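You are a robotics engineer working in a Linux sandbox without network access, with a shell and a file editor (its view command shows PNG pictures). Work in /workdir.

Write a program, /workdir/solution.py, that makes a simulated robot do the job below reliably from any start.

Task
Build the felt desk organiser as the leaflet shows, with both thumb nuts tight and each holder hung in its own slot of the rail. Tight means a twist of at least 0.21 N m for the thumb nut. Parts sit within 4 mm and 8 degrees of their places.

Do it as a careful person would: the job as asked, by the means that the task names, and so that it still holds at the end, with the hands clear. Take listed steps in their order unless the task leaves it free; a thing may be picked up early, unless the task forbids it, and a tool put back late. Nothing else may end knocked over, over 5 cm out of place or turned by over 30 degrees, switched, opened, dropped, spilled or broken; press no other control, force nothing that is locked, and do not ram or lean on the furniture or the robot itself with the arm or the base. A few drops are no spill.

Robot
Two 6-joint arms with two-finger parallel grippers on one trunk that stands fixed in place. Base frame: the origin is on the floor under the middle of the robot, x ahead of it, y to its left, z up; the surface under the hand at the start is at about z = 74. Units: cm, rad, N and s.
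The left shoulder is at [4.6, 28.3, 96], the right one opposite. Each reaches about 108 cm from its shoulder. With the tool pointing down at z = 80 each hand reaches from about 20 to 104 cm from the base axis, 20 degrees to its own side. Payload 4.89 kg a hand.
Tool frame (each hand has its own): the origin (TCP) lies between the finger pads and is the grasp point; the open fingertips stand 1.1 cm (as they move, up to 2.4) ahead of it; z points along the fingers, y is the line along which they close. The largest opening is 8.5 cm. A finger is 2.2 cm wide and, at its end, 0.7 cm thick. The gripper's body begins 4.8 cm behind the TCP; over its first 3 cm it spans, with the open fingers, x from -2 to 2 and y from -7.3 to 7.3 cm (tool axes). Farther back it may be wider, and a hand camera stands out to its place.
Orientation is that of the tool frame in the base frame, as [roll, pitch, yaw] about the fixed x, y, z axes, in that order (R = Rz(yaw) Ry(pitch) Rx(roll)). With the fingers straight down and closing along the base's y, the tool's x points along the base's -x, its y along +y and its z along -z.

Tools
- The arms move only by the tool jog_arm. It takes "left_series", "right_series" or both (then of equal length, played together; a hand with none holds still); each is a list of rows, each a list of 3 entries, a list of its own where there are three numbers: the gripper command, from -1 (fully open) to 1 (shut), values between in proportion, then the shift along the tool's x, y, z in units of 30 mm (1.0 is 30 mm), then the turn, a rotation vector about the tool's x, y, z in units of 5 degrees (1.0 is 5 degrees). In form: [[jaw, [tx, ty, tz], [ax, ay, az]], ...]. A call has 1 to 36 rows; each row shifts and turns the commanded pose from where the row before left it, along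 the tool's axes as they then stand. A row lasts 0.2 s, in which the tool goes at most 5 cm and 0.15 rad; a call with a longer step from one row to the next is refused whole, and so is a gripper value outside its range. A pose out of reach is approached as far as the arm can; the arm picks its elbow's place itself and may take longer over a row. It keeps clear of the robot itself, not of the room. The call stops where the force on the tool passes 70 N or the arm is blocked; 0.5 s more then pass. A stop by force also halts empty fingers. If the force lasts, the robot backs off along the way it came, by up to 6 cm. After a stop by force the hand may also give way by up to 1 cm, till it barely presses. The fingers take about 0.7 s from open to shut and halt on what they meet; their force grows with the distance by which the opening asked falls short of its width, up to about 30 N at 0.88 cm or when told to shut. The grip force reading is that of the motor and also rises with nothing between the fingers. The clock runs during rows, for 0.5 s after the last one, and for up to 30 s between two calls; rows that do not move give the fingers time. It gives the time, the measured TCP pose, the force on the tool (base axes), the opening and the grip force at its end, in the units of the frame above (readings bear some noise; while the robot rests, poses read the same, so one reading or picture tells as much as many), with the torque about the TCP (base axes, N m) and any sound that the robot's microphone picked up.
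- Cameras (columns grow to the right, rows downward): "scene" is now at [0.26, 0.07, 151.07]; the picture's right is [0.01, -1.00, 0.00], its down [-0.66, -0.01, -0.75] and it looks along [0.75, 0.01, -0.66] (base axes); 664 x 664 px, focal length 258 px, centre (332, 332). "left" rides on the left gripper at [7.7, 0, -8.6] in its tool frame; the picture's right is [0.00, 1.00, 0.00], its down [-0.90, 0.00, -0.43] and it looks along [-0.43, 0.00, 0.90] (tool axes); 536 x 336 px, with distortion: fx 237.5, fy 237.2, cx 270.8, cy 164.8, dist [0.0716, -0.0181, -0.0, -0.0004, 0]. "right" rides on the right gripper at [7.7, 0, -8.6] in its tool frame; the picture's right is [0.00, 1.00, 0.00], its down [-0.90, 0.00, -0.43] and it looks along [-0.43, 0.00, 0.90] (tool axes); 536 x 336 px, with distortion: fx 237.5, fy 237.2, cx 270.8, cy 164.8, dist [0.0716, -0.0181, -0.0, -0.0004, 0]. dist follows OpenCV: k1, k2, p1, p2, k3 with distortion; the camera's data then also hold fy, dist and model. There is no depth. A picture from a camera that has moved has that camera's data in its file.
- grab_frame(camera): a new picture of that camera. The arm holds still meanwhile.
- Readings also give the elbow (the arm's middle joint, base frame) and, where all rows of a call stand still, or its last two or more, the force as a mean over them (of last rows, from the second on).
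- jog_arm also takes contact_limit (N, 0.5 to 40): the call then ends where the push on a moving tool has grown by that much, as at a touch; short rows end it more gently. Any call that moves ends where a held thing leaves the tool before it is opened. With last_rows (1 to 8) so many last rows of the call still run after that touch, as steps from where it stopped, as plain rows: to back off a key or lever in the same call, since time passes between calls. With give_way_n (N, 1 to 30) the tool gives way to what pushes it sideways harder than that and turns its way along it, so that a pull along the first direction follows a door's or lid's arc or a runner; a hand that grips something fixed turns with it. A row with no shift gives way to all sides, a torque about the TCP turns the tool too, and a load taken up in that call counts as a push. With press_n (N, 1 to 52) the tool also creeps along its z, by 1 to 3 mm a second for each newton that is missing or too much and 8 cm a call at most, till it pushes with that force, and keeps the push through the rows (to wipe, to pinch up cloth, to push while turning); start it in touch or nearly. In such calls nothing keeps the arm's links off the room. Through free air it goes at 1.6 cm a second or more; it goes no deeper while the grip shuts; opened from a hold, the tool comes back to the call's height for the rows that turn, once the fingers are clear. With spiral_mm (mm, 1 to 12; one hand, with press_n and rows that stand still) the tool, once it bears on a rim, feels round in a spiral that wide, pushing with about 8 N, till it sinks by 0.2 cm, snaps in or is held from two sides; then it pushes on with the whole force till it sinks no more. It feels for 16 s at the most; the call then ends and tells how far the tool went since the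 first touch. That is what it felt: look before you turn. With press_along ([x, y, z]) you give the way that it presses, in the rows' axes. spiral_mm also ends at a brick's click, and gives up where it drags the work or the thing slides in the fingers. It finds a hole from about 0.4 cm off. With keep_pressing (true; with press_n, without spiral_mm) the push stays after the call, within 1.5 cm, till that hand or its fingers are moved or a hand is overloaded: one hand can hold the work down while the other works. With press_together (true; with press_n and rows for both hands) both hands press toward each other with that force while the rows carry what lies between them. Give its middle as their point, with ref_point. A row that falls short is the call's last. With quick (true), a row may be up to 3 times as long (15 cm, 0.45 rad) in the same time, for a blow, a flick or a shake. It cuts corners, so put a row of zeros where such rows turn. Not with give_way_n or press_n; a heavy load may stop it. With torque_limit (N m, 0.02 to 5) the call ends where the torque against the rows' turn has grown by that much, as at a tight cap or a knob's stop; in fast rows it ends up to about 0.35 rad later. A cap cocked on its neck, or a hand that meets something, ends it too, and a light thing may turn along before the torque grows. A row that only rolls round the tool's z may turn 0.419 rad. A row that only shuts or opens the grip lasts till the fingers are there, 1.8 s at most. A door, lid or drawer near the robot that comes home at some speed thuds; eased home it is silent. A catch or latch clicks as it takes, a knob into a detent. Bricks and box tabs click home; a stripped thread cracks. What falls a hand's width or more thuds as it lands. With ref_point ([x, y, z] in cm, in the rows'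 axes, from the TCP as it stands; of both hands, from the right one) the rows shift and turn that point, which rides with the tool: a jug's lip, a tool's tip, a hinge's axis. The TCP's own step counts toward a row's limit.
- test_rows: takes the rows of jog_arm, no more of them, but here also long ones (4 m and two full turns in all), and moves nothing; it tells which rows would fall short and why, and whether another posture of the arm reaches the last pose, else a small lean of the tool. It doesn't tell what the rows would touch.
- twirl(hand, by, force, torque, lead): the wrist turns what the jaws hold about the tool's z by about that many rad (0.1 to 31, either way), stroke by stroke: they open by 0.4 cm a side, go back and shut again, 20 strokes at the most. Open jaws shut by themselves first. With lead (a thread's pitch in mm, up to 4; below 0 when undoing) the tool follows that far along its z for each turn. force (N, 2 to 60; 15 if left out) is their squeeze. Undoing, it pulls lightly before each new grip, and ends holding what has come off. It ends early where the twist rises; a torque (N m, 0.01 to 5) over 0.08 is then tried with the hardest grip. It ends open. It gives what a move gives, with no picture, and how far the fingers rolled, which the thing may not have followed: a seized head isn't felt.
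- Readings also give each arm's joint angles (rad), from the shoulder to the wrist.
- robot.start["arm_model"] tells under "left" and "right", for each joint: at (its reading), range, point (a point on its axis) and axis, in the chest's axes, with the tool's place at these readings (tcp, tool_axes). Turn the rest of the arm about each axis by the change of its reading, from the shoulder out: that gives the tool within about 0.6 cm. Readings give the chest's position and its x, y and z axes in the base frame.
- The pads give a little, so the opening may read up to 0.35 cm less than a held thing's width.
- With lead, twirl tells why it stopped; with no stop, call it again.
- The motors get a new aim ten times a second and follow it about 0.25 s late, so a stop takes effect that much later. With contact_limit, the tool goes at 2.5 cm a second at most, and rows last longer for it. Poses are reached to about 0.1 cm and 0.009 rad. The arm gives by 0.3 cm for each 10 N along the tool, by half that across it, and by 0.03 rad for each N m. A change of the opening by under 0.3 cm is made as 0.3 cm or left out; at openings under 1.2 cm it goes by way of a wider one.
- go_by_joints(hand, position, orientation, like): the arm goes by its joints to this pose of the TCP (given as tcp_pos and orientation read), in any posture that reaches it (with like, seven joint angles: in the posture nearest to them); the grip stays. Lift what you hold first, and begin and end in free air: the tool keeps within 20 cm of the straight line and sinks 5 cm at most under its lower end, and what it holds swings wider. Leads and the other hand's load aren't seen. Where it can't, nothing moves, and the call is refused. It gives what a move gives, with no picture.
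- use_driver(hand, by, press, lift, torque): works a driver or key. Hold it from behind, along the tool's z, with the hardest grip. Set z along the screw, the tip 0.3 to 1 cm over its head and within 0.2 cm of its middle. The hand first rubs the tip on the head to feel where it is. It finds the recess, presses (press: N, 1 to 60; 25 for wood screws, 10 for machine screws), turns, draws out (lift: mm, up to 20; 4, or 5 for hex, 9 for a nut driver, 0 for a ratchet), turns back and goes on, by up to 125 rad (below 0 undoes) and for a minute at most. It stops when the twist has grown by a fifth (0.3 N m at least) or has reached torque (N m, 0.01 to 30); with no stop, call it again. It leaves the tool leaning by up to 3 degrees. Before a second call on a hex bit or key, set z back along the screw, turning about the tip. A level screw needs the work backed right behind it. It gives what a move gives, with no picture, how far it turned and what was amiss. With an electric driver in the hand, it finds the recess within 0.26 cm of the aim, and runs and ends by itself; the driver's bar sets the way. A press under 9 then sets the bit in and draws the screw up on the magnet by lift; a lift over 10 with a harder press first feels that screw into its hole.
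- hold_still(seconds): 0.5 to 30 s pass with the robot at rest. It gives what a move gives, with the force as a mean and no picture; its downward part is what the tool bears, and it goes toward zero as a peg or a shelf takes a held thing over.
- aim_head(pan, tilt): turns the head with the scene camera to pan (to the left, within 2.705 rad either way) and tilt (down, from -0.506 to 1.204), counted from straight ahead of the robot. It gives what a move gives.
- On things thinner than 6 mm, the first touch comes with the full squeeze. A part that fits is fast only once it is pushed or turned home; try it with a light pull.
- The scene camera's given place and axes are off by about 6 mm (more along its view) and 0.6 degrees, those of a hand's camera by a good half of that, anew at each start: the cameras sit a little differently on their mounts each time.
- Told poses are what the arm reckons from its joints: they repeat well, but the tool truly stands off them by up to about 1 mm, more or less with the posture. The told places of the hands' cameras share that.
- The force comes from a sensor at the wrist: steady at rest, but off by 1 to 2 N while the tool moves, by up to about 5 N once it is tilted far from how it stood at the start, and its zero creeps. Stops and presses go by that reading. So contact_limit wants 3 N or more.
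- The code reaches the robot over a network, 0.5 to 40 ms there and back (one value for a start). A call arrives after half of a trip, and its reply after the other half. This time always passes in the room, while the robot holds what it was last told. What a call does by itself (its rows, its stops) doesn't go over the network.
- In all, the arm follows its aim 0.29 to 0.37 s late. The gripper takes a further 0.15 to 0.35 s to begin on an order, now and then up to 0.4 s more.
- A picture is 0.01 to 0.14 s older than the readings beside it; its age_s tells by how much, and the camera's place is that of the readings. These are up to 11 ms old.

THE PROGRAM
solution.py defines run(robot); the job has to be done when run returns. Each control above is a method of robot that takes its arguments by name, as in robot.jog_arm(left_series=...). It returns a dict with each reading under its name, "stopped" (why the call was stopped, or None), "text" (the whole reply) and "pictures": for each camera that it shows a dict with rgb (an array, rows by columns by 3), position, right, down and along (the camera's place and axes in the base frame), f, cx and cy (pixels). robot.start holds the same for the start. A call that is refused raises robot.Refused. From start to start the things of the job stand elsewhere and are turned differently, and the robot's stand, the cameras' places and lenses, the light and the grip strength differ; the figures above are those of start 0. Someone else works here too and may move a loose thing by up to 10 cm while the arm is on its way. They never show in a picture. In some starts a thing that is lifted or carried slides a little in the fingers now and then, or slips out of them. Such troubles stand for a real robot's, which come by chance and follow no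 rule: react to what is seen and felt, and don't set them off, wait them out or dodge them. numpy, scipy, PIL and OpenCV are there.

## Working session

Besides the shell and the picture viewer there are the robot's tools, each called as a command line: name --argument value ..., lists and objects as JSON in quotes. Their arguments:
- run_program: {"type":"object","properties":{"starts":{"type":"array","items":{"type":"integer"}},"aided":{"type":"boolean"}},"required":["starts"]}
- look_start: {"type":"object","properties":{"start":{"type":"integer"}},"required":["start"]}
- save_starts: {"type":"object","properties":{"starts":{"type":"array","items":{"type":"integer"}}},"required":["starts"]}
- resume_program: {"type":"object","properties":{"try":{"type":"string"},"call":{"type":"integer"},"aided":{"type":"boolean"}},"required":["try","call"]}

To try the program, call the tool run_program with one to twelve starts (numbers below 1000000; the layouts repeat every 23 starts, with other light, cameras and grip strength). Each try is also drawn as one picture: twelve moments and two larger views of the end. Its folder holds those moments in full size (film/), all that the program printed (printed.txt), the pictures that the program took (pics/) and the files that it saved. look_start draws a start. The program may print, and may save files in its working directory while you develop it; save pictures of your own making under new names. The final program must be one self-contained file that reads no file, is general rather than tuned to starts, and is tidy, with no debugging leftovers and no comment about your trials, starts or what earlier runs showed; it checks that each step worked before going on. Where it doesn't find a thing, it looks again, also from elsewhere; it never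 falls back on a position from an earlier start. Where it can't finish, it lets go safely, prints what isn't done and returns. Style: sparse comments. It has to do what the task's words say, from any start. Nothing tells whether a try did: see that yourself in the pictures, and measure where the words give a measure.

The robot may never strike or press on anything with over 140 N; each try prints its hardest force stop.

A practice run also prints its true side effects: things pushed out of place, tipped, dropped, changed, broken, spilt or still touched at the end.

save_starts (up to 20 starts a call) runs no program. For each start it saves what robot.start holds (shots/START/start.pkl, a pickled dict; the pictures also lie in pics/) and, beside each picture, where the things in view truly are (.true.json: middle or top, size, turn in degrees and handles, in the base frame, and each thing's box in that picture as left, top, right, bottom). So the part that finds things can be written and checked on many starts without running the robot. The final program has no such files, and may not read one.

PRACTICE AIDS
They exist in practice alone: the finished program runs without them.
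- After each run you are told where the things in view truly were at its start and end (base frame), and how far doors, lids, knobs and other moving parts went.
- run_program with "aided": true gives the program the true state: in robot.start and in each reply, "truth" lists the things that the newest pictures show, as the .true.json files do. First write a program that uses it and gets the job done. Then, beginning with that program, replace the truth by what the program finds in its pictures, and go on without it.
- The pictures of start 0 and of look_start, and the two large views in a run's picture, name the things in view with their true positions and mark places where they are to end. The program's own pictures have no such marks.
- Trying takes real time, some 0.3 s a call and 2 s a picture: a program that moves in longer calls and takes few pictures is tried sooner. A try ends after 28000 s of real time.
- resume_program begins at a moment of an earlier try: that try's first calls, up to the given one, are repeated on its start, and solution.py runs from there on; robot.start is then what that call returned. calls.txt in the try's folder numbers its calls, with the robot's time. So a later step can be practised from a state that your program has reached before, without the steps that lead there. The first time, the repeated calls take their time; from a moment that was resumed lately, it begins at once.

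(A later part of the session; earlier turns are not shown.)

```bash
cd /workdir; ls; wc -l dev/src/*; cat dev/src/a_geometry.py dev/src/b_parts.py
```

```text
__pycache__
dev
pics
runs
shots
solution.py
start0
tools
view
   181 dev/src/a_geometry.py
   278 dev/src/b_parts.py
   529 dev/src/c_vision.py
   285 dev/src/d_motion.py
   223 dev/src/e_looking.py
   291 dev/src/f_handling.py
   462 dev/src/g_building.py
  2249 total
"""Builds the felt desk organiser. Lengths are in cm, poses are 4x4 matrices in the base frame."""
from contextlib import suppress
from functools import cached_property, partial
from itertools import islice, product

import cv2
import numpy as np
from numpy.linalg import inv, norm
from scipy.linalg import block_diag
from scipy.spatial import ConvexHull
from scipy.spatial.transform import Rotation

TABLE = 74.0
X, Y, Z = EYE = np.eye(3)
DOWN = np.diag([-1.0, 1.0, -1.0])
RNG = np.random.default_rng(0)


# Geometry

def rot(vector):
    vector = np.asarray(vector, float)
    return Rotation.from_rotvec(vector.reshape(-1, 3)).as_matrix().reshape(vector.shape + (3,))


def about(axis, degrees):
    return rot(np.radians(degrees)[..., None] * axis)


def rotvec(R):
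    return Rotation.from_matrix(R[..., :3, :3].reshape(-1, 3, 3)).as_rotvec().reshape(R.shape[:-2] + (3,))


def pose(p=(0, 0, 0), R=EYE):
    p = np.asarray(p, float)
    T = np.zeros(np.broadcast_shapes(p.shape[:-1], R.shape[:-2]) + (4, 4))
    T[..., :3, :3], T[..., :3, 3], T[..., 3, 3] = R, p, 1
    return T


def carry(T, points):
    return points @ T[..., :3, :3].swapaxes(-1, -2) + T[..., None, :3, 3]


def place(T, point):
    return T[..., :3, :3] @ np.asarray(point, float) + T[..., :3, 3]


def unit(v):
    return v / np.maximum(norm(v, axis=-1, keepdims=True), 1e-9)


def dot(a, b):
    return (a * b).sum(-1)


def nudged(T, step, pivot):
    """T shifted by step[:3] and turned by step[3:] about a point, all in base axes."""
    R = rot(step[..., 3:])
    return pose(pivot + step[..., :3] - (R @ pivot[..., None])[..., 0], R) @ T


def apart(A, B, point=(0, 0, 0)):
    """Distance at a point and angle in degrees between two poses."""
    return norm(place(A, point) - place(B, point), axis=-1), np.degrees(norm(rotvec(inv(A) @ B), axis=-1))


class Solids:
    """Rounded boxes: poses (..., n, 4, 4) and sizes (..., n, 4), three half lengths and a radius."""

    def __init__(self, T, size):
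        self.T, self.size = T, size

    @classmethod
    def boxes(cls, rows):
        rows = np.array([list(r) + [0] * (7 - len(r)) for r in rows], float).reshape(-1, 7)
        low, high, radius = rows[:, 0:6:2], rows[:, 1:6:2], rows[:, 6:]
        return cls(pose((low + high) / 2), np.c_[(high - low) / 2 - radius, radius])

    @classmethod
    def join(cls, groups):
        groups = list(groups)
        batch = np.broadcast_shapes(*(g.T.shape[:-3] for g in groups))
        return cls(np.concatenate([np.broadcast_to(g.T, batch + g.T.shape[-3:]) for g in groups], -3),
                   np.concatenate([np.broadcast_to(g.size, batch + g.size.shape[-2:]) for g in groups], -2))

    def __add__(self, other):
        return Solids.join([self, other])

    def __getitem__(self, which):
        return Solids(self.T[..., which, :, :], self.size[..., which, :])

    def at(self, T):
        return Solids(T[..., None, :, :] @ self.T, self.size)

    def flat(self):
        return Solids(self.T.reshape(-1, 4, 4), np.broadcast_to(self.size, self.T.shape[:-2] + (4,)).reshape(-1, 4))

    def corners(self):
        signs = np.array(list(product((-1, 1), repeat=3)))
        return carry(self.T, signs * (self.size[..., None, :3] + self.size[..., None, 3:]))

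    def lowest(self):
        return (self.T[..., 2, 3] - dot(abs(self.T[..., 2, :3]), self.size[..., :3]) - self.size[..., 3]).min(-1)

    def gap(self, fixed, far=3.0):
        """Clearance to fixed solids for each pose of this batch."""
        own = self.flat()
        gaps = [own[i:i + 2000].gaps(fixed, far) for i in range(0, len(own.T) + 1, 2000)]
        return np.concatenate(gaps).reshape(self.T.shape[:-2]).min(-1)

    def gaps(self, fixed, far):
        """Each box's clearance to the fixed solids, by separating axes."""
        turn, half = fixed.T[:, :3, :3], fixed.size[:, :3]
        centre = (self.T[None, :, :3, 3] - fixed.T[:, None, :3, 3]) @ turn
        outside = centre - np.clip(centre, -half[:, None], half[:, None])
        reach = norm(self.size[:, :3], axis=1) + self.size[:, 3] + fixed.size[:, 3:] + far
        j, i = np.nonzero(dot(outside, outside) < reach ** 2)
        sides = self.T[i, :3, :3].swapaxes(1, 2) @ turn[j]
        crossed = np.cross(EYE[None, :, None], sides[:, None]).reshape(-1, 9, 3)
        axes = np.concatenate([np.broadcast_to(EYE, sides.shape), sides, crossed, outside[j, i][:, None]], 1)
        length = norm(axes, axis=2)
        space = (abs(axes @ centre[j, i][..., None]) - abs(axes) @ half[j][..., None]
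                 - abs(axes @ sides.swapaxes(1, 2)) @ self.size[i, :3, None])[..., 0]
        space = np.where(length > 1e-4, space / np.maximum(length, 1e-4), -np.inf).max(1)
        result = np.full(len(self.T), float(far))
        np.minimum.at(result, i, space - self.size[i, 3] - fixed.size[j, 3])
        return result

    def contain(self, points):
        inside = np.zeros(len(points), bool)
        for T, size in zip(self.T, self.size):
            inside |= (abs((points - T[:3, 3]) @ T[:3, :3]) < size[:3] + size[3]).all(1)
        return inside

    def hide(self, points, eye, grow=-0.04):
        """Which points are out of the eye's sight."""
        turn, half = self.T[:, :3, :3], self.size[:, :3] + 0.75 * self.size[:, 3:] + grow
        mid = points.mean(0)
        way = unit(mid - eye)
        along = np.clip((self.T[:, :3, 3] - eye) @ way, 0, norm(mid - eye))
        off = norm(self.T[:, :3, 3] - eye - along[:, None] * way, axis=1)
        near = off < norm(half, axis=1) + norm(points - mid, axis=1).max()
        turn, half, centre = turn[near], half[near][:, None], self.T[near][:, None, :3, 3]
        start = (eye - centre) @ turn
        ray = (points - eye) @ turn
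        ray[abs(ray) < 1e-9] = 1e-9
        middle, spread = -start / ray, abs(half / ray)
        a, b = middle - spread, middle + spread
        enter = np.maximum(np.maximum(a[..., 0], a[..., 1]), a[..., 2])
        leave = np.minimum(np.minimum(b[..., 0], b[..., 1]), b[..., 2])
        return ((leave > np.maximum(enter, 0)) & (enter < 1)).any(0)


NOTHING = Solids.boxes([])


def tip_ahead(width):
    return np.sqrt(32.5 - (width / 2 - 0.6) ** 2) - 3.27


def hand_solids(width, spare=0.0):
    """The gripper as it opens from a width by some more, in the tool frame; fingers first, the camera last."""
    w, t, wide = width / 2, tip_ahead(width), min(width + spare, 8.5) / 2
    sides = [(1.1, wide + 0.8, t - 1.0, t), (1.1, wide + 1.4, t - 3.9, t - 1.0), (2.0, wide + 1.7, -4.8, t - 3.8),
             (1.4, wide + 3.1, -4.8, t - 4.4)]
    rows = [(-x, x, *sorted((s * w, s * y)), low, high) for x, y, low, high in sides for s in (-1, 1)]
    links, body = 4.8 + 0.6 * wide, 6.5 + 0.2 * wide
    return Solids.boxes(rows + [(-1.4, 1.4, -links, links, -5.5, t - 5.8), (-2, 2, -body, body, -9.5, -4.8),
                                (-3.8, 3.8, -3.8, 3.8, -16, -7.6, 2.6), (-5.3, -2.5, -2, 2, -12.8, -9.1),
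                                (3, 10.1, -2.4, 2.4, -13.2, -8.5)])


def between(A, B, t):
    t = np.asarray(t, float)[..., None]
    return pose(A[..., :3, 3] * (1 - t) + B[..., :3, 3] * t, A[..., :3, :3] @ rot(rotvec(inv(A) @ B) * t))


def straight(A, B, step=1.0):
    distance, angle = apart(A, B)
    return between(A, B, np.linspace(0, 1, 2 + int(distance / step + angle / 4)))


# Parts. An edge sample is a point, its tangent and, on a cylinder's outline, a signed radius.

ROD, PLATE, RIB, POST_TOP, ROD_TOP = 15.55, 0.9, 1.5, 16.2, 18.1


def line(a, b, radius=0.0):
    a, b = np.array(a, float), np.array(b, float)
    length = norm(b - a)
    n = int(np.ceil(min(length / 0.3, 3 + length / 0.9)))
    points = a + (np.arange(n)[:, None] + 1) / (n + 1) * (b - a)
    return np.vstack([np.c_[points, np.tile([*unit(b - a), r], (n, 1))] for r in {radius, -radius}])


def ring(x, y, z, radius, n=10):
    a = np.arange(n) * 2 * np.pi / n
    c, s, o = np.cos(a), np.sin(a), np.zeros(n)
    return np.c_[x + radius * c, y + radius * s, o + z, -s, c, o, o]


def rim(x0, x1, y0, y1, z, corner=0.0):
    return np.vstack([line((x0 + corner, y, z), (x1 - corner, y, z)) for y in (y0, y1)]
                     + [line((x, y0 + corner, z), (x, y1 - corner, z)) for x in (x0, x1)])


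def block(x0, x1, y0, y1, z0, z1, corner=0.0):
    uprights = [line((x, y, z0), (x, y, z1), corner)
                for x in (x0 + corner, x1 - corner) for y in (y0 + corner, y1 - corner)]
    return np.vstack([rim(x0, x1, y0, y1, z, corner) for z in (z0, z1)] + uprights)


def chain(*points):
    return np.vstack([line(a, b) for a, b in zip(points, points[1:])])


class Shape:
    """A kind of part. A grip is (closing axis, its two faces, where the pads may bear, where to aim them)."""

    def __init__(self, colour, boxes, edges, grips=(), twins=(), middle=None):
        self.colour, self.grips = colour, grips
        self.solids = Solids.boxes(boxes)
        self.edges = np.vstack(edges)
        self.corners = self.solids.corners().reshape(-1, 3)
        half, centres = self.solids.size[:, :3] + self.solids.size[:, 3:], self.solids.T[:, :3, 3]
        self.weight_at = np.average(centres, 0, half.prod(1))
        box = RNG.choice(len(half), 80, p=half.prod(1) / half.prod(1).sum())
        self.filling = centres[box] + half[box] * RNG.uniform(-1, 1, (80, 3))
        self.middle = (self.corners.min(0) + self.corners.max(0)) / 2 if middle is None else np.array(middle)
        self.radius = norm(self.corners - self.middle, axis=1).max()
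        self.twins = self.turned([EYE, *twins])
        self.rests = self.stands = self.resting_poses()

    @cached_property
    def grasps(self):
        return grasps_of(self)

    def turned(self, rotations):
        R = np.array(rotations)
        return pose(self.middle - R @ self.middle, R)

    def resting_poses(self):
        """The ways it can lie on a level top, the upright one first."""
        hull = ConvexHull(self.corners)
        planes = np.unique(hull.equations.round(3), axis=0)
        rests = []
        for plane in sorted(planes, key=lambda p: p[2]):
            up = -unit(plane[:3])
            if any((self.twins[:, :3, :3] @ T[2, :3] @ up).max() > 0.999 for T in rests):
                continue
            T = pose(R=Rotation.align_vectors([Z], [up])[0].as_matrix())
            points = carry(T, self.corners)
            T[:3, 3] = -np.r_[place(T, self.middle)[:2], points[:, 2].min()]
            points, weight = carry(T, self.corners), place(T, self.weight_at)
            foot = ConvexHull(points[points[:, 2] < 0.03, :2]).equations
            if -(foot @ np.r_[weight[:2], 1]).max() > 0.06 * weight[2]:
                rests.append(T)
        return np.array(rests)


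class Grasps:
    """Ways to hold a shape: tool poses in its frame, with their widths and how poor they are."""

    def __init__(self, groups):
        self.T, self.width, self.poor = map(np.concatenate, zip(*groups))

    def hands(self, which, spare):
        widths, index = np.unique(self.width[which], return_inverse=True)
        hands = [hand_solids(w, spare) for w in widths]
        return Solids(np.array([h.T for h in hands])[index], np.array([h.size for h in hands])[index])


def grasps_of(shape):
    found = []
    pad = np.mgrid[-1:1.01:0.125, -3.4:0:0.125].reshape(2, -1).T
    for axis, (low, high), patches, aims in shape.grips:
        width, plane = high - low, np.delete(EYE, axis, 0)
        tips, ways, poor = [], [], []
        for aim, angle in product(aims, np.radians(np.arange(0, 360, 15))):
            way = np.array([np.cos(angle), np.sin(angle)])
            ahead = np.sign(way) * (np.arange(2) == abs(way).argmax())
            deepest = ((shape.corners @ plane.T - aim) @ ahead).max() - 0.2 - 1.1 * abs(way).min()
            for depth in np.unique(np.minimum((-0.2, 0.5, 1.2), deepest / abs(way).max())):
                tip = aim + depth * way
                a, b = (tip + pad @ [[-way[1], way[0]], way]).T
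                on = np.any([(a > p[0]) & (a < p[1]) & (b > p[2]) & (b < p[3]) for p in patches], 0)
                if on.sum() / 64 > 0.7:
                    lever = norm(np.array([a[on].mean(), b[on].mean()]) - plane @ shape.weight_at)
                    tips.append(tip @ plane + EYE[axis] * (low + high) / 2)
                    ways.append(way @ plane)
                    poor.append(0.35 / np.sqrt(a[on].var() + b[on].var()) + 64 / on.sum() + 0.15 * lever)
        tips, ways, poor = np.array(tips), np.array(ways), np.array(poor)
        for closing in (EYE[axis], -EYE[axis]):
            R = np.stack([np.cross(closing, ways), closing + 0 * ways, ways], 2)
            T = pose(tips - ways * tip_ahead(width), R)
            ok = hand_solids(width + 0.2).at(T).gap(shape.solids) > 0.05
            turns = shape.twins[:12:2] if shape is NUT else shape.twins[:1]
            found += [(turn @ T[ok], np.full(ok.sum(), width), poor[ok]) for turn in turns]
    return Grasps(found)


HALF_TURNS = [about(axis, 180) for axis in EYE]


def base_shape():
    plate, rib = (-17.25, 17.25, -6.83, 3.15, 0, PLATE), (-14.5, 14.5, -0.43, 0.43, PLATE, RIB)
    rods = [(x - 0.3, x + 0.3, -0.3, 0.3, PLATE - 0.3, ROD_TOP, 0.3) for x in (-ROD, ROD)]
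    edges = [block(*plate, 1.0), block(*rib)] + [line((x, 0, PLATE + 0.3), (x, 0, 17), 0.29) for x in (-ROD, ROD)]
    return Shape("dark", [plate, rib] + rods, edges, middle=(0, -1.84, 0.4))


def post_shape():
    h = POST_TOP - PLATE
    edges = [ring(0, 0, h, 0.35), ring(0, 0, 0, 0.55)]
    for z, w in ((0, 0.5), (h, 0.73)):
        corners = [(1, w), (1.8, w), (1.8, 1.1), (-1, 1.1), (-1, -1.1), (1.8, -1.1), (1.8, -w), (1, -w), (1, w)]
        edges.append(chain(*[(x, y, z) for x, y in corners]))
    for s in (-1, 1):
        edges += [line((x, s * 1.1, 0), (x, s * 1.1, h)) for x in (-1, 1.8)]
        edges += [chain((x, s * 0.5, 0), (x, s * 0.5, h - 0.8), (x, s * 0.73, h)) for x in (1.0, 1.8)]
    heights = (13.5, 11.5, 8.5)
    grips = [(1, (-1.1, 1.1), [(-1, 1.8, 0, h)], [(0.3, z) for z in heights]),
             (0, (-1.0, 1.8), [(-1.1, 1.1, 0, h)], [(0, z) for z in heights])]
    return Shape("metal", [(-1, 1, -1.1, 1.1, 0, h), (1, 1.8, 0.55, 1.1, 0, h), (1, 1.8, -1.1, -0.55, 0, h)],
                 edges, grips)


ALONG = (0, -3, 3, -7, 7)


def panel_shape(colour, h, thickness=0.9):
    box = (-14.4, 14.4, -thickness / 2, thickness / 2, 0, h)
    grips = [(1, (-0.45, 0.45), [(-14.4, 14.4, 0, h)], list(product(ALONG, (1.8, h - 1.8)))),
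             (2, (0, h), [(-14.4, 14.4, -0.45, 0.45)], list(product(ALONG, [0])))]
    return Shape(colour, [box], [block(*box)], grips, HALF_TURNS)


def bar_shape():
    box = (-16.7, 16.7, -1.1, 1.1, 0, 1)
    holes = [ring(x, 0, z, 0.37) for x in (-ROD, ROD) for z in (-0.001, 1.001)]
    grips = [(1, (-1.1, 1.1), [(-16.7, 16.7, 0, 1)], list(product(ALONG, [0.5]))),
             (2, (0, 1), [(-16.7, 16.7, -1.1, 1.1)], list(product(ALONG, [0])))]
    return Shape("white", [box], [block(*box)] + holes, grips, HALF_TURNS)


SLOTS = {"cable hook": 10.15, "marker pocket": 3.38, "clip dish": -3.38, "pen cup": -10.15}


def rail_shape():
    edges = [line((-14.4, 0.45, z), (14.4, 0.45, z)) for z in (0, 2.4)]
    edges += [line((-13.4, -1.2, z), (13.4, -1.2, z)) for z in (0, 2.2)]
    for s in (-1, 1):
        corners = [(s * 14.4, 0.45), (s * 14.4, -0.45), (s * 13.4, -0.45), (s * 13.4, -1.2)]
        edges += [chain(*[(x, y, z) for x, y in corners]) for z in (0, 2.4)]
        edges += [line((x, y, 0), (x, y, 2.4)) for x, y in corners]
    edges += [rim(x - 1.34, x + 1.34, -0.92, -0.45, z) for x in SLOTS.values() for z in (0, 2.4)]
    grips = [(1, (-1.2, 0.45), [(-13.4, 13.4, 0, 2.2)], list(product(ALONG, [1.2]))),
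             (2, (0, 2.4), [(-14.4, 14.4, -0.45, 0.45)], list(product(ALONG, [0])))]
    return Shape("metal", [(-14.4, 14.4, -0.45, 0.45, 0, 2.4), (-13.4, 13.4, -1.2, -0.45, 0, 2.3)], edges, grips)


def nut_shape():
    edges = [ring(0, 0, 1.6, 1.35, 24), ring(0, 0, 0.5, 1.37, 24), ring(0, 0, 0, 0.8, 12), ring(0, 0, -0.001, 0.38, 8),
             line((0, 0, 0.5), (0, 0, 1.6), 1.38), line((0, 0, 0), (0, 0, 0.5), 0.8)]
    shape = Shape("dark", [(-1.4, 1.4, -1.4, 1.4, 0.5, 1.6, 0.55), (-0.8, 0.8, -0.8, 0.8, 0, 0.8, 0.4)], edges,
                  [(1, (-1.4, 1.4), [(-0.7, 0.7, 0.5, 1.6)], [(0, 0.95), (-0.6, 0.85), (0.6, 0.85)])],
                  about(Z, np.arange(15, 360, 15)))
    shape.rests = pose([(0, 0, 0), (0, 0, 1.6), (-1.05, 0, 1.38)], about(Y, np.array([0, 180, 90])))
    shape.stands = np.concatenate([shape.rests[:2], shape.rests[2] @ shape.twins[::2]])
    return shape


def hanger(h):
    """The bridge and the tapered tongue on a holder's back."""
    edges = [line((-1.2, 0.73, h), (1.2, 0.73, h)), line((-0.95, 0.6, h - 1.88), (0.95, 0.6, h - 1.88))]
    for s in (-1, 1):
        edges += [chain((s * 1.2, 0, h), (s * 1.2, 0.73, h), (s * 1.2, 0.73, h - 1.5), (s * 0.95, 0.6, h - 1.88)),
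                  line((s * 1.2, 0.45, h - 0.28), (s * 1.2, 0.45, h - 1.5))]
    return [(-1.2, 1.2, 0, 0.73, h - 0.28, h), (-1.2, 1.2, 0.45, 0.73, h - 1.55, h),
            (-0.95, 0.95, 0.55, 0.63, h - 1.85, h)], edges


def holder_shape(colour, d, h):
    boxes, edges = hanger(h)
    boxes += [(-2.05, 2.05, -0.2, 0, 0, h), (-2.05, 2.05, -d, 0.2 - d, 0, h), (-2.2, 2.2, 0.1 - d, -0.1, 0, 0.2),
              (-2.3, -2.1, 0.25 - d, -0.25, 0, h), (2.1, 2.3, 0.25 - d, -0.25, 0, h)]
    outer = block(-2.29, 2.29, -d, 0, 0, h, 0.4)
    edges += [outer[(outer[:, 1] < -0.01) | (outer[:, 2] < h - 0.01) | (abs(outer[:, 0]) > 1.2)],
              rim(-2.1, 2.1, 0.19 - d, -0.19, h, 0.3)]
    aims = [(y, z) for y in (-d / 2, -2.1) for z in (h - 1.5, h / 2, 1.3)]
    grips = [(0, (-2.3, 2.3), [(0.3 - d, -0.3, 0, h)], aims),
             (1, (-d, 0), [(-2, 2, 0, h - 1.6)], [(x, z) for x in (-1, 0, 1) for z in (0.8, h / 2 - 0.6)]),
             (1, (-d, 0.73), [(-1.2, 1.2, h - 1.5, h)], [(0, h - 1.2)])]
    return Shape(colour, boxes, edges, grips, middle=(0, -d / 2, h / 2))


def hook_shape():
    w, d, t, h = 1.39, 3.33, 0.37, 5.0
    boxes, edges = hanger(h)
    walls = [(-t, 0, 0, h), (-d, 0, 0, 0.55), (-d, t - d, 0, 2.3)]
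    profile = [(0, 0), (0, h), (-t, h), (-t, 0.55), (t - d, 0.55), (t - d, 2.3), (-d, 2.3), (-d, 0), (0, 0)]
    edges += [chain(*[(x, y, z) for y, z in profile]) for x in (-w, w)]
    edges += [line((-w, y, z), (w, y, z)) for y, z in profile[2:]]
    grips = [(0, (-w, w), walls, [(-2.4, 0.7), (-1.7, 1.0), (-0.9, 0.8), (-0.2, 2.5)]),
             (1, (-d, 0), [(-w, w, 0, 2.3)], [(x, 1.1) for x in (-0.6, 0, 0.6)])]
    return Shape("red", boxes + [(-w, w, *wall) for wall in walls], edges, grips, middle=(0, -d / 2, h / 2))


def fixture_shape(boxes, colour="wood"):
    return Shape(colour, boxes, [block(*box) for box in boxes])


POST, NUT = post_shape(), nut_shape()
SHAPES = {"base": base_shape(), "wide panel": panel_shape("blue", 7.2), "narrow panel": panel_shape("teal", 5.0),
          "top bar": bar_shape(), "rail": rail_shape(), "first post": POST, "second post": POST,
          "pen cup": holder_shape("orange", 4.15, 7.5), "clip dish": holder_shape("yellow", 3.95, 3.2),
          "marker pocket": holder_shape("green", 2.78, 5.5), "cable hook": hook_shape(),
          "first nut": NUT, "second nut": NUT}
SQUEEZED = {"wide panel": panel_shape("blue", 7.2, 0.64), "narrow panel": panel_shape("teal", 5.0, 0.64)}
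LEAFLET = fixture_shape([(-21.5, 21.5, -0.3, 9, 0, 30)], "white")
PEG_HOLDER = fixture_shape([(-5.5, 5.5, -3, 3, 0, 1.8)] + [(x - .3, x + .3, -.3, .3, 1.8, 4.1) for x in (-3.25, 3.25)])
SLOTTED_HOLDER = fixture_shape([(x - 1.5, x + 1.5, -6.4, 6.2, 0, 2.2) for x in (-6, 6)])


class Thing:
    """A part or fixture with its believed pose. Parts that are mounted on it move with it."""

    def __init__(self, name, shape, T=None):
        self.name, self.shape, self.T, self.lost = name, shape, T, T is None
        self.form, self.mounted, self.shots, self.searches = shape, [], [], 0

    def move(self, T):
        for part in self.mounted:
            part.T = T @ inv(self.T) @ part.T
        self.T = T

    def copy_at(self, T):
        twin = Thing(self.name, self.shape, self.T)
        twin.form, twin.mounted = self.form, [part.copy_at(part.T) for part in self.mounted]
        twin.move(T)
        return twin

    def solids(self):
        return Solids.join(t.form.solids.at(t.T) for t in [self] + self.mounted)

    def edges(self):
        return np.vstack([np.c_[carry(t.T, t.form.edges[:, :3]), t.form.edges[:, 3:6] @ t.T[:3, :3].T,
                                t.form.edges[:, 6]] for t in [self] + self.mounted])

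    def centre(self):
        return place(self.T, self.shape.middle)

    def lowest(self):
        return self.shape.solids.at(self.T).lowest()


def solids_of(things):
    return Solids.join([NOTHING] + [t.solids() for t in things])
```

```bash
cd /workdir; cat dev/src/g_building.py
```

```text
# Building. For each part in the leaflet's order: its place on the base, and the height at which it goes in.

SEATS = {"first post": (pose((-ROD, 0, PLATE)), ROD_TOP),
         "second post": (pose((ROD, 0, PLATE), about(Z, 180)), ROD_TOP),
         "wide panel": (pose((0, 0, RIB)), POST_TOP),
         "rail": (pose((0, 0, 8.7)), POST_TOP),
         "narrow panel": (pose((0, 0, 11.1)), POST_TOP),
         "top bar": (pose((0, 0, POST_TOP)), ROD_TOP),
         "first nut": (pose((-ROD, 0, 17.2)), ROD_TOP),
         "second nut": (pose((ROD, 0, 17.2)), ROD_TOP)}
RAIL_TOP = 11.1
FEET = {name: RAIL_TOP + 0.28 - SHAPES[name].corners[:, 2].max() for name in SLOTS}
SEATS.update({name: (pose((x, -1.3, FEET[name])), FEET[name] + 1.6) for name, x in SLOTS.items()})
FRAME = Solids.join([SHAPES["base"].solids] + [SHAPES[name].solids.at(SEATS[name][0]) for name in list(SEATS)[:6]])
HANGING = nudged(pose(), np.array([0, -0.03, -0.15, 0.065, 0, 0]), np.array([0, -0.7, RAIL_TOP - 0.8]))
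GROOVED = ("wide panel", "rail", "narrow panel")
TIGHT = 0.32


def coaxial(tools):
    return tools[:, 2, 2] < -0.98


def near(edges, spot, radius):
    return edges[norm(edges[:, :3] - spot, axis=1) < radius]


class Builder(Handler):
    def __init__(self, robot):
        super().__init__(robot)
        self.site, self.tight = None, set()

    def small_parts(self):
        return [part for part in self.parts.values() if part.shape.radius < 7 and not part.lost]

    def seat(self, part):
        return self.base.T @ SEATS[part.name][0]

    def rise(self, part):
        seat, entry = SEATS[part.name]
        return entry - seat[2, 3]

    def offset(self, part, points=None):
        """How far points of the part, or else its middle, are from their seat in the base's axes; and its turn."""
        turned, seat = part.T @ part.shape.twins, self.seat(part)
        angles = apart(turned, seat)[1]
        points = part.shape.middle[None] if points is None else np.array(points, float)
        shifts = (carry(turned[angles.argmin()], points) - carry(seat, points)) @ self.base.T[:3, :3]
        return shifts.squeeze(), angles.min()

    def is_seated(self, part):
        """A holder's weight presses the rail a little into the felt, so it may hang that much lower."""
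        shifts, angle = self.offset(part, part.shape.middle + np.outer((-10, 10), X) * (part.shape.radius > 12))
        shifts[:, 2] += np.clip(-shifts[:, 2], 0, 0.3) * (part.name in SLOTS)
        tilt = 12 if part.shape is NUT else 7.5
        return max(norm(shifts, axis=1).max() / 0.38, angle / tilt) < 1 + 0.1 * np.clip(self.misses - 2, 0, 5)

    def is_engaged(self, part):
        """Whether the part is already on its rod, in its grooves or in its slot."""
        if part.name in SLOTS:
            points = [(x, 0.6, RAIL_TOP - FEET[part.name]) for x in (-1, 1)]
        else:
            points = [(-14, 0, 0), (14, 0, 0)] if part.shape.radius > 12 else [(0, 0, 0), (0, 0, 2)]
        shifts, angle = self.offset(part, points)
        return (norm(shifts[:, :2], axis=1).max() < 0.5 and shifts[:, 2].min() > -1.3
                and shifts[:, 2].max() < self.rise(part) - 0.2 and (angle < 15 or part.shape is POST))

    def hover(self, part):
        """Where the part waits before it goes in, from its seat."""
        return (0, -1.3, self.rise(part) + 0.6) if part.name in SLOTS else (0, 0, self.rise(part) + 1.3)

    def plan(self, part, site=None, keep_out=None):
        base, seat = self.base.T if site is None else site, SEATS[part.name][0]
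        twins, first = part.shape.twins[::2 if part.shape is NUT else 1], self.hover(part)
        if self.is_engaged(part):
            twins, first = twins[[apart(base @ seat @ twins, part.T)[1].argmin()]], self.offset(part)[0]
        shifts = np.vstack([first, np.outer(np.linspace(first[2], 0, 2 + int(first[2] / 3)), Z)])
        ways = [base @ pose(shifts) @ seat @ twin for twin in twins]
        return Plan(self, part, ways, coaxial if part.shape is NUT else None, keep_out)

    def choose_site(self, stuck=()):
        """Where the base is best slid to, so that the hands reach all over it."""
        base, small = self.base, [part for part in self.small_parts() if part not in stuck]
        x, y, yaw = np.mgrid[-28:5, -12:13:2, -24:25:4].reshape(3, -1)
        sites = nudged(base.T, np.c_[x, y, np.zeros((len(x), 3)), np.radians(yaw)], base.centre())
        cost = 0.1 * np.hypot(x, y) + 0.04 * abs(yaw) + 2 * (abs(x) + abs(y) + abs(yaw) > 0)
        fixed, plate = self.others(base, *small), base.shape.solids[:1]
        for t in np.linspace(0, 1, 9)[1:]:
            cost[plate.at(between(base.T, sites, t)).gap(fixed) < min(plate.at(base.T).gap(fixed) - 0.05, 1.2)] = NEVER
        fetcher = min(self.arms, key=lambda arm: norm(arm.shoulder - self.parts["wide panel"].centre()))
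        probes = [(self.arms, pose([(x, 0, 21)], DOWN), 2, 900) for x in (-ROD, ROD)]
        probes += [(self.arms, pose([(x, -3.5, 18)], about(X, 15) @ DOWN), 2, 100) for x in SLOTS.values()]
        probes += [([fetcher], pose([(-3, 0, 25), (3, 0, 25)], DOWN), 6, 25)]
        for arms, tools, weight, fine in probes:
            stretch = np.min([arm.posture(sites @ tool)[0] for arm in arms for tool in tools], 0)
            cost += weight * ramp(stretch, REACH - 4, REACH - 1) + fine * ramp(stretch, REACH - 1.2, REACH + 9)
        border = self.room(carry(sites, base.shape.corners)).min(1)
        cost += 30 * ramp(border, 3, 0) + 5 * ramp(border, 12, 3) ** 2
        sites, cost = sites[np.argsort(cost)[:900]], np.sort(cost)[:900]
        swept = plate.at(between(base.T, sites[:, None], np.linspace(0, 1, 7)))
        cost += 6 * ramp(FRAME.at(sites).gap(fixed, 6.0), 6, 0) ** 2
        in_way = np.array([(swept.gap(p.solids()).min(1) < 1.0) & (apart(sites, base.T)[0] > 0.1) for p in small])
        cost += 3.5 * in_way.sum(0) + sum(ramp(FRAME.at(sites).gap(p.solids(), 4.0), 4, 1) * ~flags
                                          for p, flags in zip(small, in_way))
        return sites[cost.argmin()]

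    def prepare(self):
        """Clears the way for the base and slides it within reach; tells whether it is there."""
        if self.site is None:
            self.site = self.choose_site()
        base, site, stuck = self.base, self.site, []
        swept = base.shape.solids[:1].at(straight(base.T, site, 3)).flat()
        far = apart(base.T, site)[0] > 0.9 or apart(base.T, site)[1] > 4
        later, keep_out = solids_of(self.fixtures) + FRAME.at(site), swept + FRAME.at(site)
        for part in sorted(self.small_parts(), key=lambda p: not self.holder(p)):
            now, then = (fetching(self.arms, part, around).min() for around in (self.others(part), later))
            in_way = far and part.solids().gap(swept) < 0.9
            if self.holder(part) or in_way or then > now + 6:
                plan = self.plan(part, site, keep_out)
                if plan.cost == NEVER:
                    plan = Plan(self, part, [], keep_out=keep_out)
                if plan.cost < NEVER or self.holder(part):
                    self.advance(plan)
                    return False
                stuck += [part] * int(in_way)
        if stuck:
            self.site = self.choose_site(stuck)
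            raise Trouble(f"the {stuck[0].name} cannot be taken out of the way of the base")
        if far:
            self.drag(site)
        return not far

    def drag(self, site):
        """Slides the base over the table by its two rods."""
        base, holds = self.base, {}
        path = straight(base.T, site, 0.5)
        heading, pitch, roll, height = np.array(list(product(range(-60, 61, 15), (25, 35, 45, 55), (0, 180),
                                                             (6, 8, 10, 12, 14)))).T
        R = about(Z, heading) @ about(Y, -pitch) @ DOWN @ about(Z, roll)
        for arm in self.arms:
            rod = ROD * arm.side * np.sign(base.T[1, 0]) * X
            tools = pose(place(path, rod)[:, None] + height[:, None] * Z - R[:, :, 2], R)
            ends = tools[[0, -1]] @ pose(-BACK * Z)
            checked = np.concatenate([tools[::4], tools[-1:], ends])
            gap = (arm.links(checked) + hand_solids(4.0).at(checked)).gap(self.others(base) + TOP).min(0)
            gap = np.minimum(gap, hand_solids(4.0).at(tools[0]).gap(base.solids()))
            cost = strain(arm, checked).max(0) + 0.15 * height + 4 * ramp(gap, 1.5, 0.3) + 0.01 * abs(heading)
            cost[(gap < 0.3) | (heading * arm.side > 15)] = NEVER
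            if cost.min() == NEVER:
                raise NoWay("no way to take the base by its rods")
            holds[arm] = rod, height[cost.argmin()], R[cost.argmin()]

        def tool(arm, T):
            rod, height, R = holds[arm]
            return pose(place(T, rod) + height * Z - R[:, 2], R)

        for arm in self.arms:
            self.jaws(arm, 4.0)
            self.travel(arm, tool(arm, base.T) @ pose(-BACK * Z))
        self.check_base()
        for arm in self.arms:
            if self.glide(arm, tool(arm, base.T), 0.6, contact_limit=6):
                raise Trouble("a hand met something on its way to a rod")
        for arm in self.arms:
            self.jaws(arm, 0)
        stopped = "a rod was missed"
        if all(0.3 < arm.width < 0.9 for arm in self.arms):
            path = straight(base.T, site, 0.5)
            stopped = self.jog({arm: tool(arm, path) for arm in self.arms}, contact_limit=25)
            base.move(path[sum(apart(tool(arm, path), arm.T)[0] for arm in self.arms).argmin()])
        for arm in self.arms:
            self.jaws(arm, 4.0)
            self.back_off(arm)
        self.check_base()
        if stopped:
            raise Trouble(f"sliding the base: {stopped}")

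    def check_base(self):
        self.base.shots = [self.shoot(arm) for arm in self.arms]
        if not self.refit(self.base, self.base.shots, doubt=SETTLED):
            raise Lost(self.base, "is not where it was")

    def watch(self, arm, part, count, keep_out=NOTHING):
        """Shots of where the part meets the frame, by the free hand from around it and by the part's own hand."""
        observer, edges, spot = self.other(arm), part.edges(), part.centre()
        if part.shape.radius > 12:
            ends = carry(part.T, part.shape.middle + np.outer((-14, 14), X))
            if self.is_engaged(part):
                edge_sets = [edges, self.base.edges()] + [near(edges, end, 8) for end in ends]
                return self.look_around(observer, edge_sets, count, (24, 32), keep_out, 5.0) + [self.shoot(arm)]
            spot = min(ends, key=lambda end: norm(end - observer.shoulder))
        entry = self.base.T[2, 3] + (RAIL_TOP if part.name in SLOTS else SEATS[part.name][1])
        spot[2] = np.clip(entry, edges[:, 2].min(), edges[:, 2].max())
        edge_sets = [near(edges, spot, 6), near(self.base.edges(), spot, 8)]
        return self.look_around(observer, edge_sets, count, (19, 26, 34), keep_out) + [self.shoot(arm)]

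    def glance(self):
        return [self.shoot(arm) for arm in self.arms if not arm.is_home()]

    def lower(self, arm, goal, pace, limit):
        """Lowers the held part, yielding to chamfers that push it aside; tells whether it got there."""
        blocks = 0
        for _ in range(6):
            height = arm.T[2, 3]
            if not self.glide(arm, goal, pace, contact_limit=limit + blocks):
                return True
            push = (self.feel(arm) - arm.free_load)[:3]
            blocks += int(norm(push[:2]) < max(0.5 * push[2], 1.2) and arm.T[2, 3] > height - 0.15)
            if blocks > 1:
                break
            aside = 0.07 * ramp(norm(push[:2]), 0.8, 3) * unit(push * (1, 1, 0))
            goal = pose(aside) @ goal
            self.glide(arm, pose(aside + 0.04 * Z) @ arm.T)
        return False

    def is_caught(self, arm):
        """Whether the held part withstands a light pull."""
        start = arm.T
        caught = self.glide(arm, pose(0.6 * Z) @ start, 0.12, contact_limit=4)
        self.glide(arm, start, 0.3, contact_limit=4)
        return bool(caught)

    def enter(self, arm, part, tool):
        """Gets the held part started on its rod or in its slot; into the grooves it goes one end first."""
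        rise = self.rise(part)
        scatter = RNG.normal(size=3) * (0.05, 0.05, 0) * min(self.misses, 2)
        start = pose(scatter + (0, -0.06 * (part.name in SLOTS), rise + 0.4))
        if part.name in GROOVED:
            start = nudged(start, np.array([-0.35, 0, 0, 0, 0.04, 0]), np.array([14.4, 0, POST_TOP + 0.4]))
        arm.free_load = self.feel(arm)
        self.settle(arm, tool(start), 0.07, place(inv(tool(pose())) @ self.seat(part), (0, 0, 0)))
        if part.shape is NUT:
            for limit in (4, 7):
                self.glide(arm, tool(pose(-1.3 * Z) @ start), 0.12, contact_limit=limit)
                if self.is_caught(arm):
                    return True
            return self.misses > 1 and self.is_engaged(part)
        if not self.lower(arm, tool(pose(-1.1 * Z) @ start), 0.12, 3.5 if part.name in SLOTS else 4):
            return False
        if part.name in GROOVED:
            self.glide(arm, tool(pose((0.45, 0, -1.1)) @ start), 0.12, contact_limit=5)
            if not self.lower(arm, tool(pose((0.1, 0, rise - 0.7))), 0.06, 5):
                return False
        return part.shape.radius < 12 or abs((self.feel(arm) - arm.free_load)[3:] @ self.base.T[:3, 1]) < 0.24

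    def joggle(self, arm):
        """Eases the held part off the step that a rod has below its thread."""
        self.glide(arm, pose(0.08 * Z) @ arm.T)
        for _ in range(4):
            push = (self.feel(arm) - arm.free_load) * (1, 1, 0, 0, 0, 1)
            if norm(push[:3]) < 1.5 and abs(push[5]) < 0.12:
                break
            self.glide(arm, nudged(arm.T, push * (0.03, 0.03, 0, 0, 0, 0.025), arm.T[:3, 3]))
        t = np.linspace(0, 2 * np.pi, 37)
        shifts = np.c_[0.13 * np.sin(2 * t), 0.2 * np.sin(5 * t), -0.06 * t] @ self.base.T[:3, :3].T
        self.jog({arm: pose(shifts) @ arm.T}, contact_limit=15)

    def seat_down(self, arm, part, tool):
        """Lowers the entered part till just over its seat. The felt is soft and a push would wedge the rail."""
        x, y, z = self.offset(part)[0]
        if z > 1.5:
            self.lower(arm, tool(pose((0 if part.name in GROOVED else x / 2, y / 2, 0.6))), 0.5, 9)
        height = tool(pose(0.1 * Z))[2, 3]
        for attempt in range(4):
            self.glide(arm, pose((height - arm.T[2, 3]) * Z) @ arm.T, 0.15, contact_limit=4 + min(self.misses, 4))
            if part.name in GROOVED or part.name in SLOTS or arm.T[2, 3] < height + 0.2 or attempt == 3:
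                break
            self.joggle(arm)

    def untwist_rail(self, arm):
        """The holders' weight wedges the rail in its grooves. A light push back frees it to rise with the felt."""
        self.glide(arm, pose(0.5 * self.base.T[:3, 1]) @ arm.T, 0.1, contact_limit=4)

    def is_seen_in(self, arm, part):
        """Whether the part is seen on its rod, in its grooves or in its slot; in doubt it looks from more sides."""
        retreat, shots, hold = arm.solids(arm.T @ pose(-BACK * Z), False), [], arm.hold
        for count in (1 + (part.name in SLOTS), 2):
            if arm.part:
                arm.hold, part.T = hold, arm.T @ hold
            shots += self.watch(arm, part, count, retreat)
            if self.refit(part, shots, True) and self.is_engaged(part):
                return True
        return False

    def insert(self, arm, part, seat):
        """Brings the held part to its seat, given in the base's frame, and lets go of it once it is seen there."""
        hover, observer = pose(self.hover(part)), self.other(arm)

        def tool(shift):
            return self.base.T @ shift @ seat @ inv(arm.hold)

        def give_up(why):
            self.misses += 1
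            self.draw_out(arm, pose((tool(hover)[2, 3] - arm.T[2, 3]) * Z) @ arm.T)
            raise Trouble(f"the {part.name} {why}")

        if not self.is_engaged(part):
            if abs(self.offset(part)[0][:2]).max() > 2:
                self.lift(arm)
            for _ in range(3):
                self.travel(arm, tool(hover))
                if not self.refit(part, self.watch(arm, part, 2), True):
                    self.misses += 1
                    if self.misses % 3 == 0:
                        self.put_aside(arm)
                    raise Trouble(f"the {part.name} cannot be made out in the hand")
                if norm(carry(tool(hover) @ arm.hold - part.T, part.shape.corners), axis=1).max() < 0.8:
                    break
            if observer.solids().gap(arm.solids(straight(arm.T, tool(pose()), 3)).flat()) < 2:
                self.withdraw(observer)
            self.glide(arm, tool(hover), 0.6)
            if not self.enter(arm, part, tool):
                give_up("did not go in")
        if part.shape is NUT:
            self.tighten(arm, part)
        else:
            self.seat_down(arm, part, tool)
        if not self.is_seen_in(arm, part) and arm.part:
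            give_up("did not go down")
        if arm.part and abs(self.offset(part)[0][2] - 0.1) > 0.25:
            self.seat_down(arm, part, tool)
        if part.name in SLOTS:
            self.untwist_rail(arm)
        self.let_go(arm)
        if part.name in SLOTS:
            part.T = self.base.T @ HANGING @ seat
        if not self.refit(part, self.glance(), True, np.r_[0.2, 0.2, 0.3, [0.2 / part.shape.radius] * 3]):
            raise Lost(part, "is not to be seen in its place")
        if not self.is_seated(part):
            self.misses += 1
            raise Trouble(f"the {part.name} is not yet in its place")

    def tighten(self, arm, part):
        """Twirls the started nut till it stops twice. A hand that is off the rod's axis is first set square on it."""
        arm.release()
        shift = (self.seat(part) - arm.T)[:2, 3], 0.0, np.cross(arm.T[:3, 2], -Z)
        square = nudged(arm.T, np.hstack(shift), arm.T[:3, 3])
        distance, angle = apart(arm.T, square)
        if distance > 0.2 or angle > 3:
            self.jaws(arm, arm.span + SPARE)
            self.glide(arm, square, 0.3, contact_limit=8)
        stops = 0
        for _ in range(7):
            reply = self.read(self.robot.twirl(hand=arm.name, by=31, force=25, torque=TIGHT, lead=1.0), True)
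            stops += "torque" in (reply["stopped"] or "")
            if stops > 1:
                self.tight.add(part)
                break
        arm.asked, part.T = arm.width, self.seat(part)

    def mount(self, part):
        """Does the next step for a part; tells whether it is in place."""
        if not self.holder(part) and self.is_seated(part) and (part.shape is not NUT or part in self.tight):
            self.base.mounted.append(part)
            hung = sum(other.name in SLOTS for other in self.base.mounted)
            for other in self.base.mounted:
                if other.name not in SLOTS:
                    other.T = pose(-0.05 * hung * (other.name in GROOVED[1:]) * Z) @ self.seat(other)
            self.misses, self.left.shunned, self.right.shunned = 0, [], []
            return True
        plan = self.plan(part)
        arm = self.advance(plan)
        if arm:
            self.insert(arm, part, inv(self.base.T) @ plan.ways[plan.step[3]][-1])
        return False

    def assign(self, first, second):
        """Gives two like parts the seats that are the easier to get them to."""
        if first.lost or second.lost or second in self.base.mounted:
            return
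        costs = []
        for _ in range(2):
            costs.append(sum(min(self.plan(part).cost, 50) for part in (first, second)))
            first.T, second.T, first.shots, second.shots = second.T, first.T, second.shots, first.shots
        if costs[1] < costs[0]:
            first.T, second.T, first.shots, second.shots = second.T, first.T, second.shots, first.shots

    def locate(self, part, shots=()):
        """The frame, and a part that was last seen in it, are first looked for in their places."""
        if part.mounted:
            part.lost = not self.follow(part, 2 * np.diag(PUSHED), self.close_ups(part.edges(), 3, (28, 36)))
        elif self.site is not None and part is not self.base and self.is_engaged(part):
            part.lost, part.shots = False, []
            part.lost = self.confirm(part, True) < 0.45
        else:
            part.lost = True
        if part.lost:
            super().locate(part, shots)

    def persist(self, step, *needed):
        """Repeats a step until it tells that it is done, and picks up after whatever goes wrong."""
        troubles = 0
        for _ in range(32):
            try:
                for part in self.parts.values():
                    if part.lost and part.searches < 2:
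                        self.locate(part)
                if troubles > 9 or any(part.lost for part in (self.base, *needed)):
                    break
                if step():
                    return True
            except (Trouble, self.robot.Refused) as trouble:
                print(trouble)
                troubles += 1
        return False

    def let_be(self):
        """Sets down whatever is held and draws both hands back."""
        for attempt, arm in product(range(3), self.arms):
            with suppress(Trouble, self.robot.Refused):
                if arm.part and self.is_engaged(arm.part):
                    self.let_go(arm)
                elif arm.part and attempt < 2:
                    self.put_aside(arm)
                elif arm.part:
                    self.glide(arm, pose((TABLE - 0.5 - arm.part.lowest()) * Z) @ arm.T, 0.5, contact_limit=4)
                    self.let_go(arm)
                self.withdraw(arm)

    def mount_all(self):
        """Does the leaflet's open steps in their order; tells whether at least the frame stands."""
        for name in SEATS:
            part = self.parts[name]
            if part in self.base.mounted:
                continue
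            if name.startswith("first"):
                self.assign(part, self.parts[name.replace("first", "second")])
            if not self.persist(partial(self.mount, part), part):
                if name not in SLOTS and part.shape is not NUT:
                    return False
                self.let_be()
        return True

    def review(self):
        """Looks the holders over once more; one that is not seen in its slot is an open step again."""
        hung = [part for part in self.base.mounted if part.name in SLOTS]
        shots = self.close_ups(np.vstack([part.edges() for part in hung]), 3, (24, 31)) if hung else []
        for part in hung if shots else []:
            self.base.mounted.remove(part)
            part.lost = not (self.refit(part, shots, True) and self.is_engaged(part))
            self.base.mounted += [part] * (not part.lost)
        return True

    def build(self):
        self.survey()
        self.persist(self.prepare, self.parts["wide panel"])
        if self.mount_all():
            self.persist(self.review)
            self.mount_all()


def run(robot):
    builder = Builder(robot)
    try:
        builder.build()
    except (Trouble, robot.Refused) as trouble:
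        print(trouble)
    builder.let_be()
    missing = [name for name in SEATS if builder.parts[name] not in builder.base.mounted]
    print("Not done: " + ", ".join(missing) if missing else "The organiser is built.")
```

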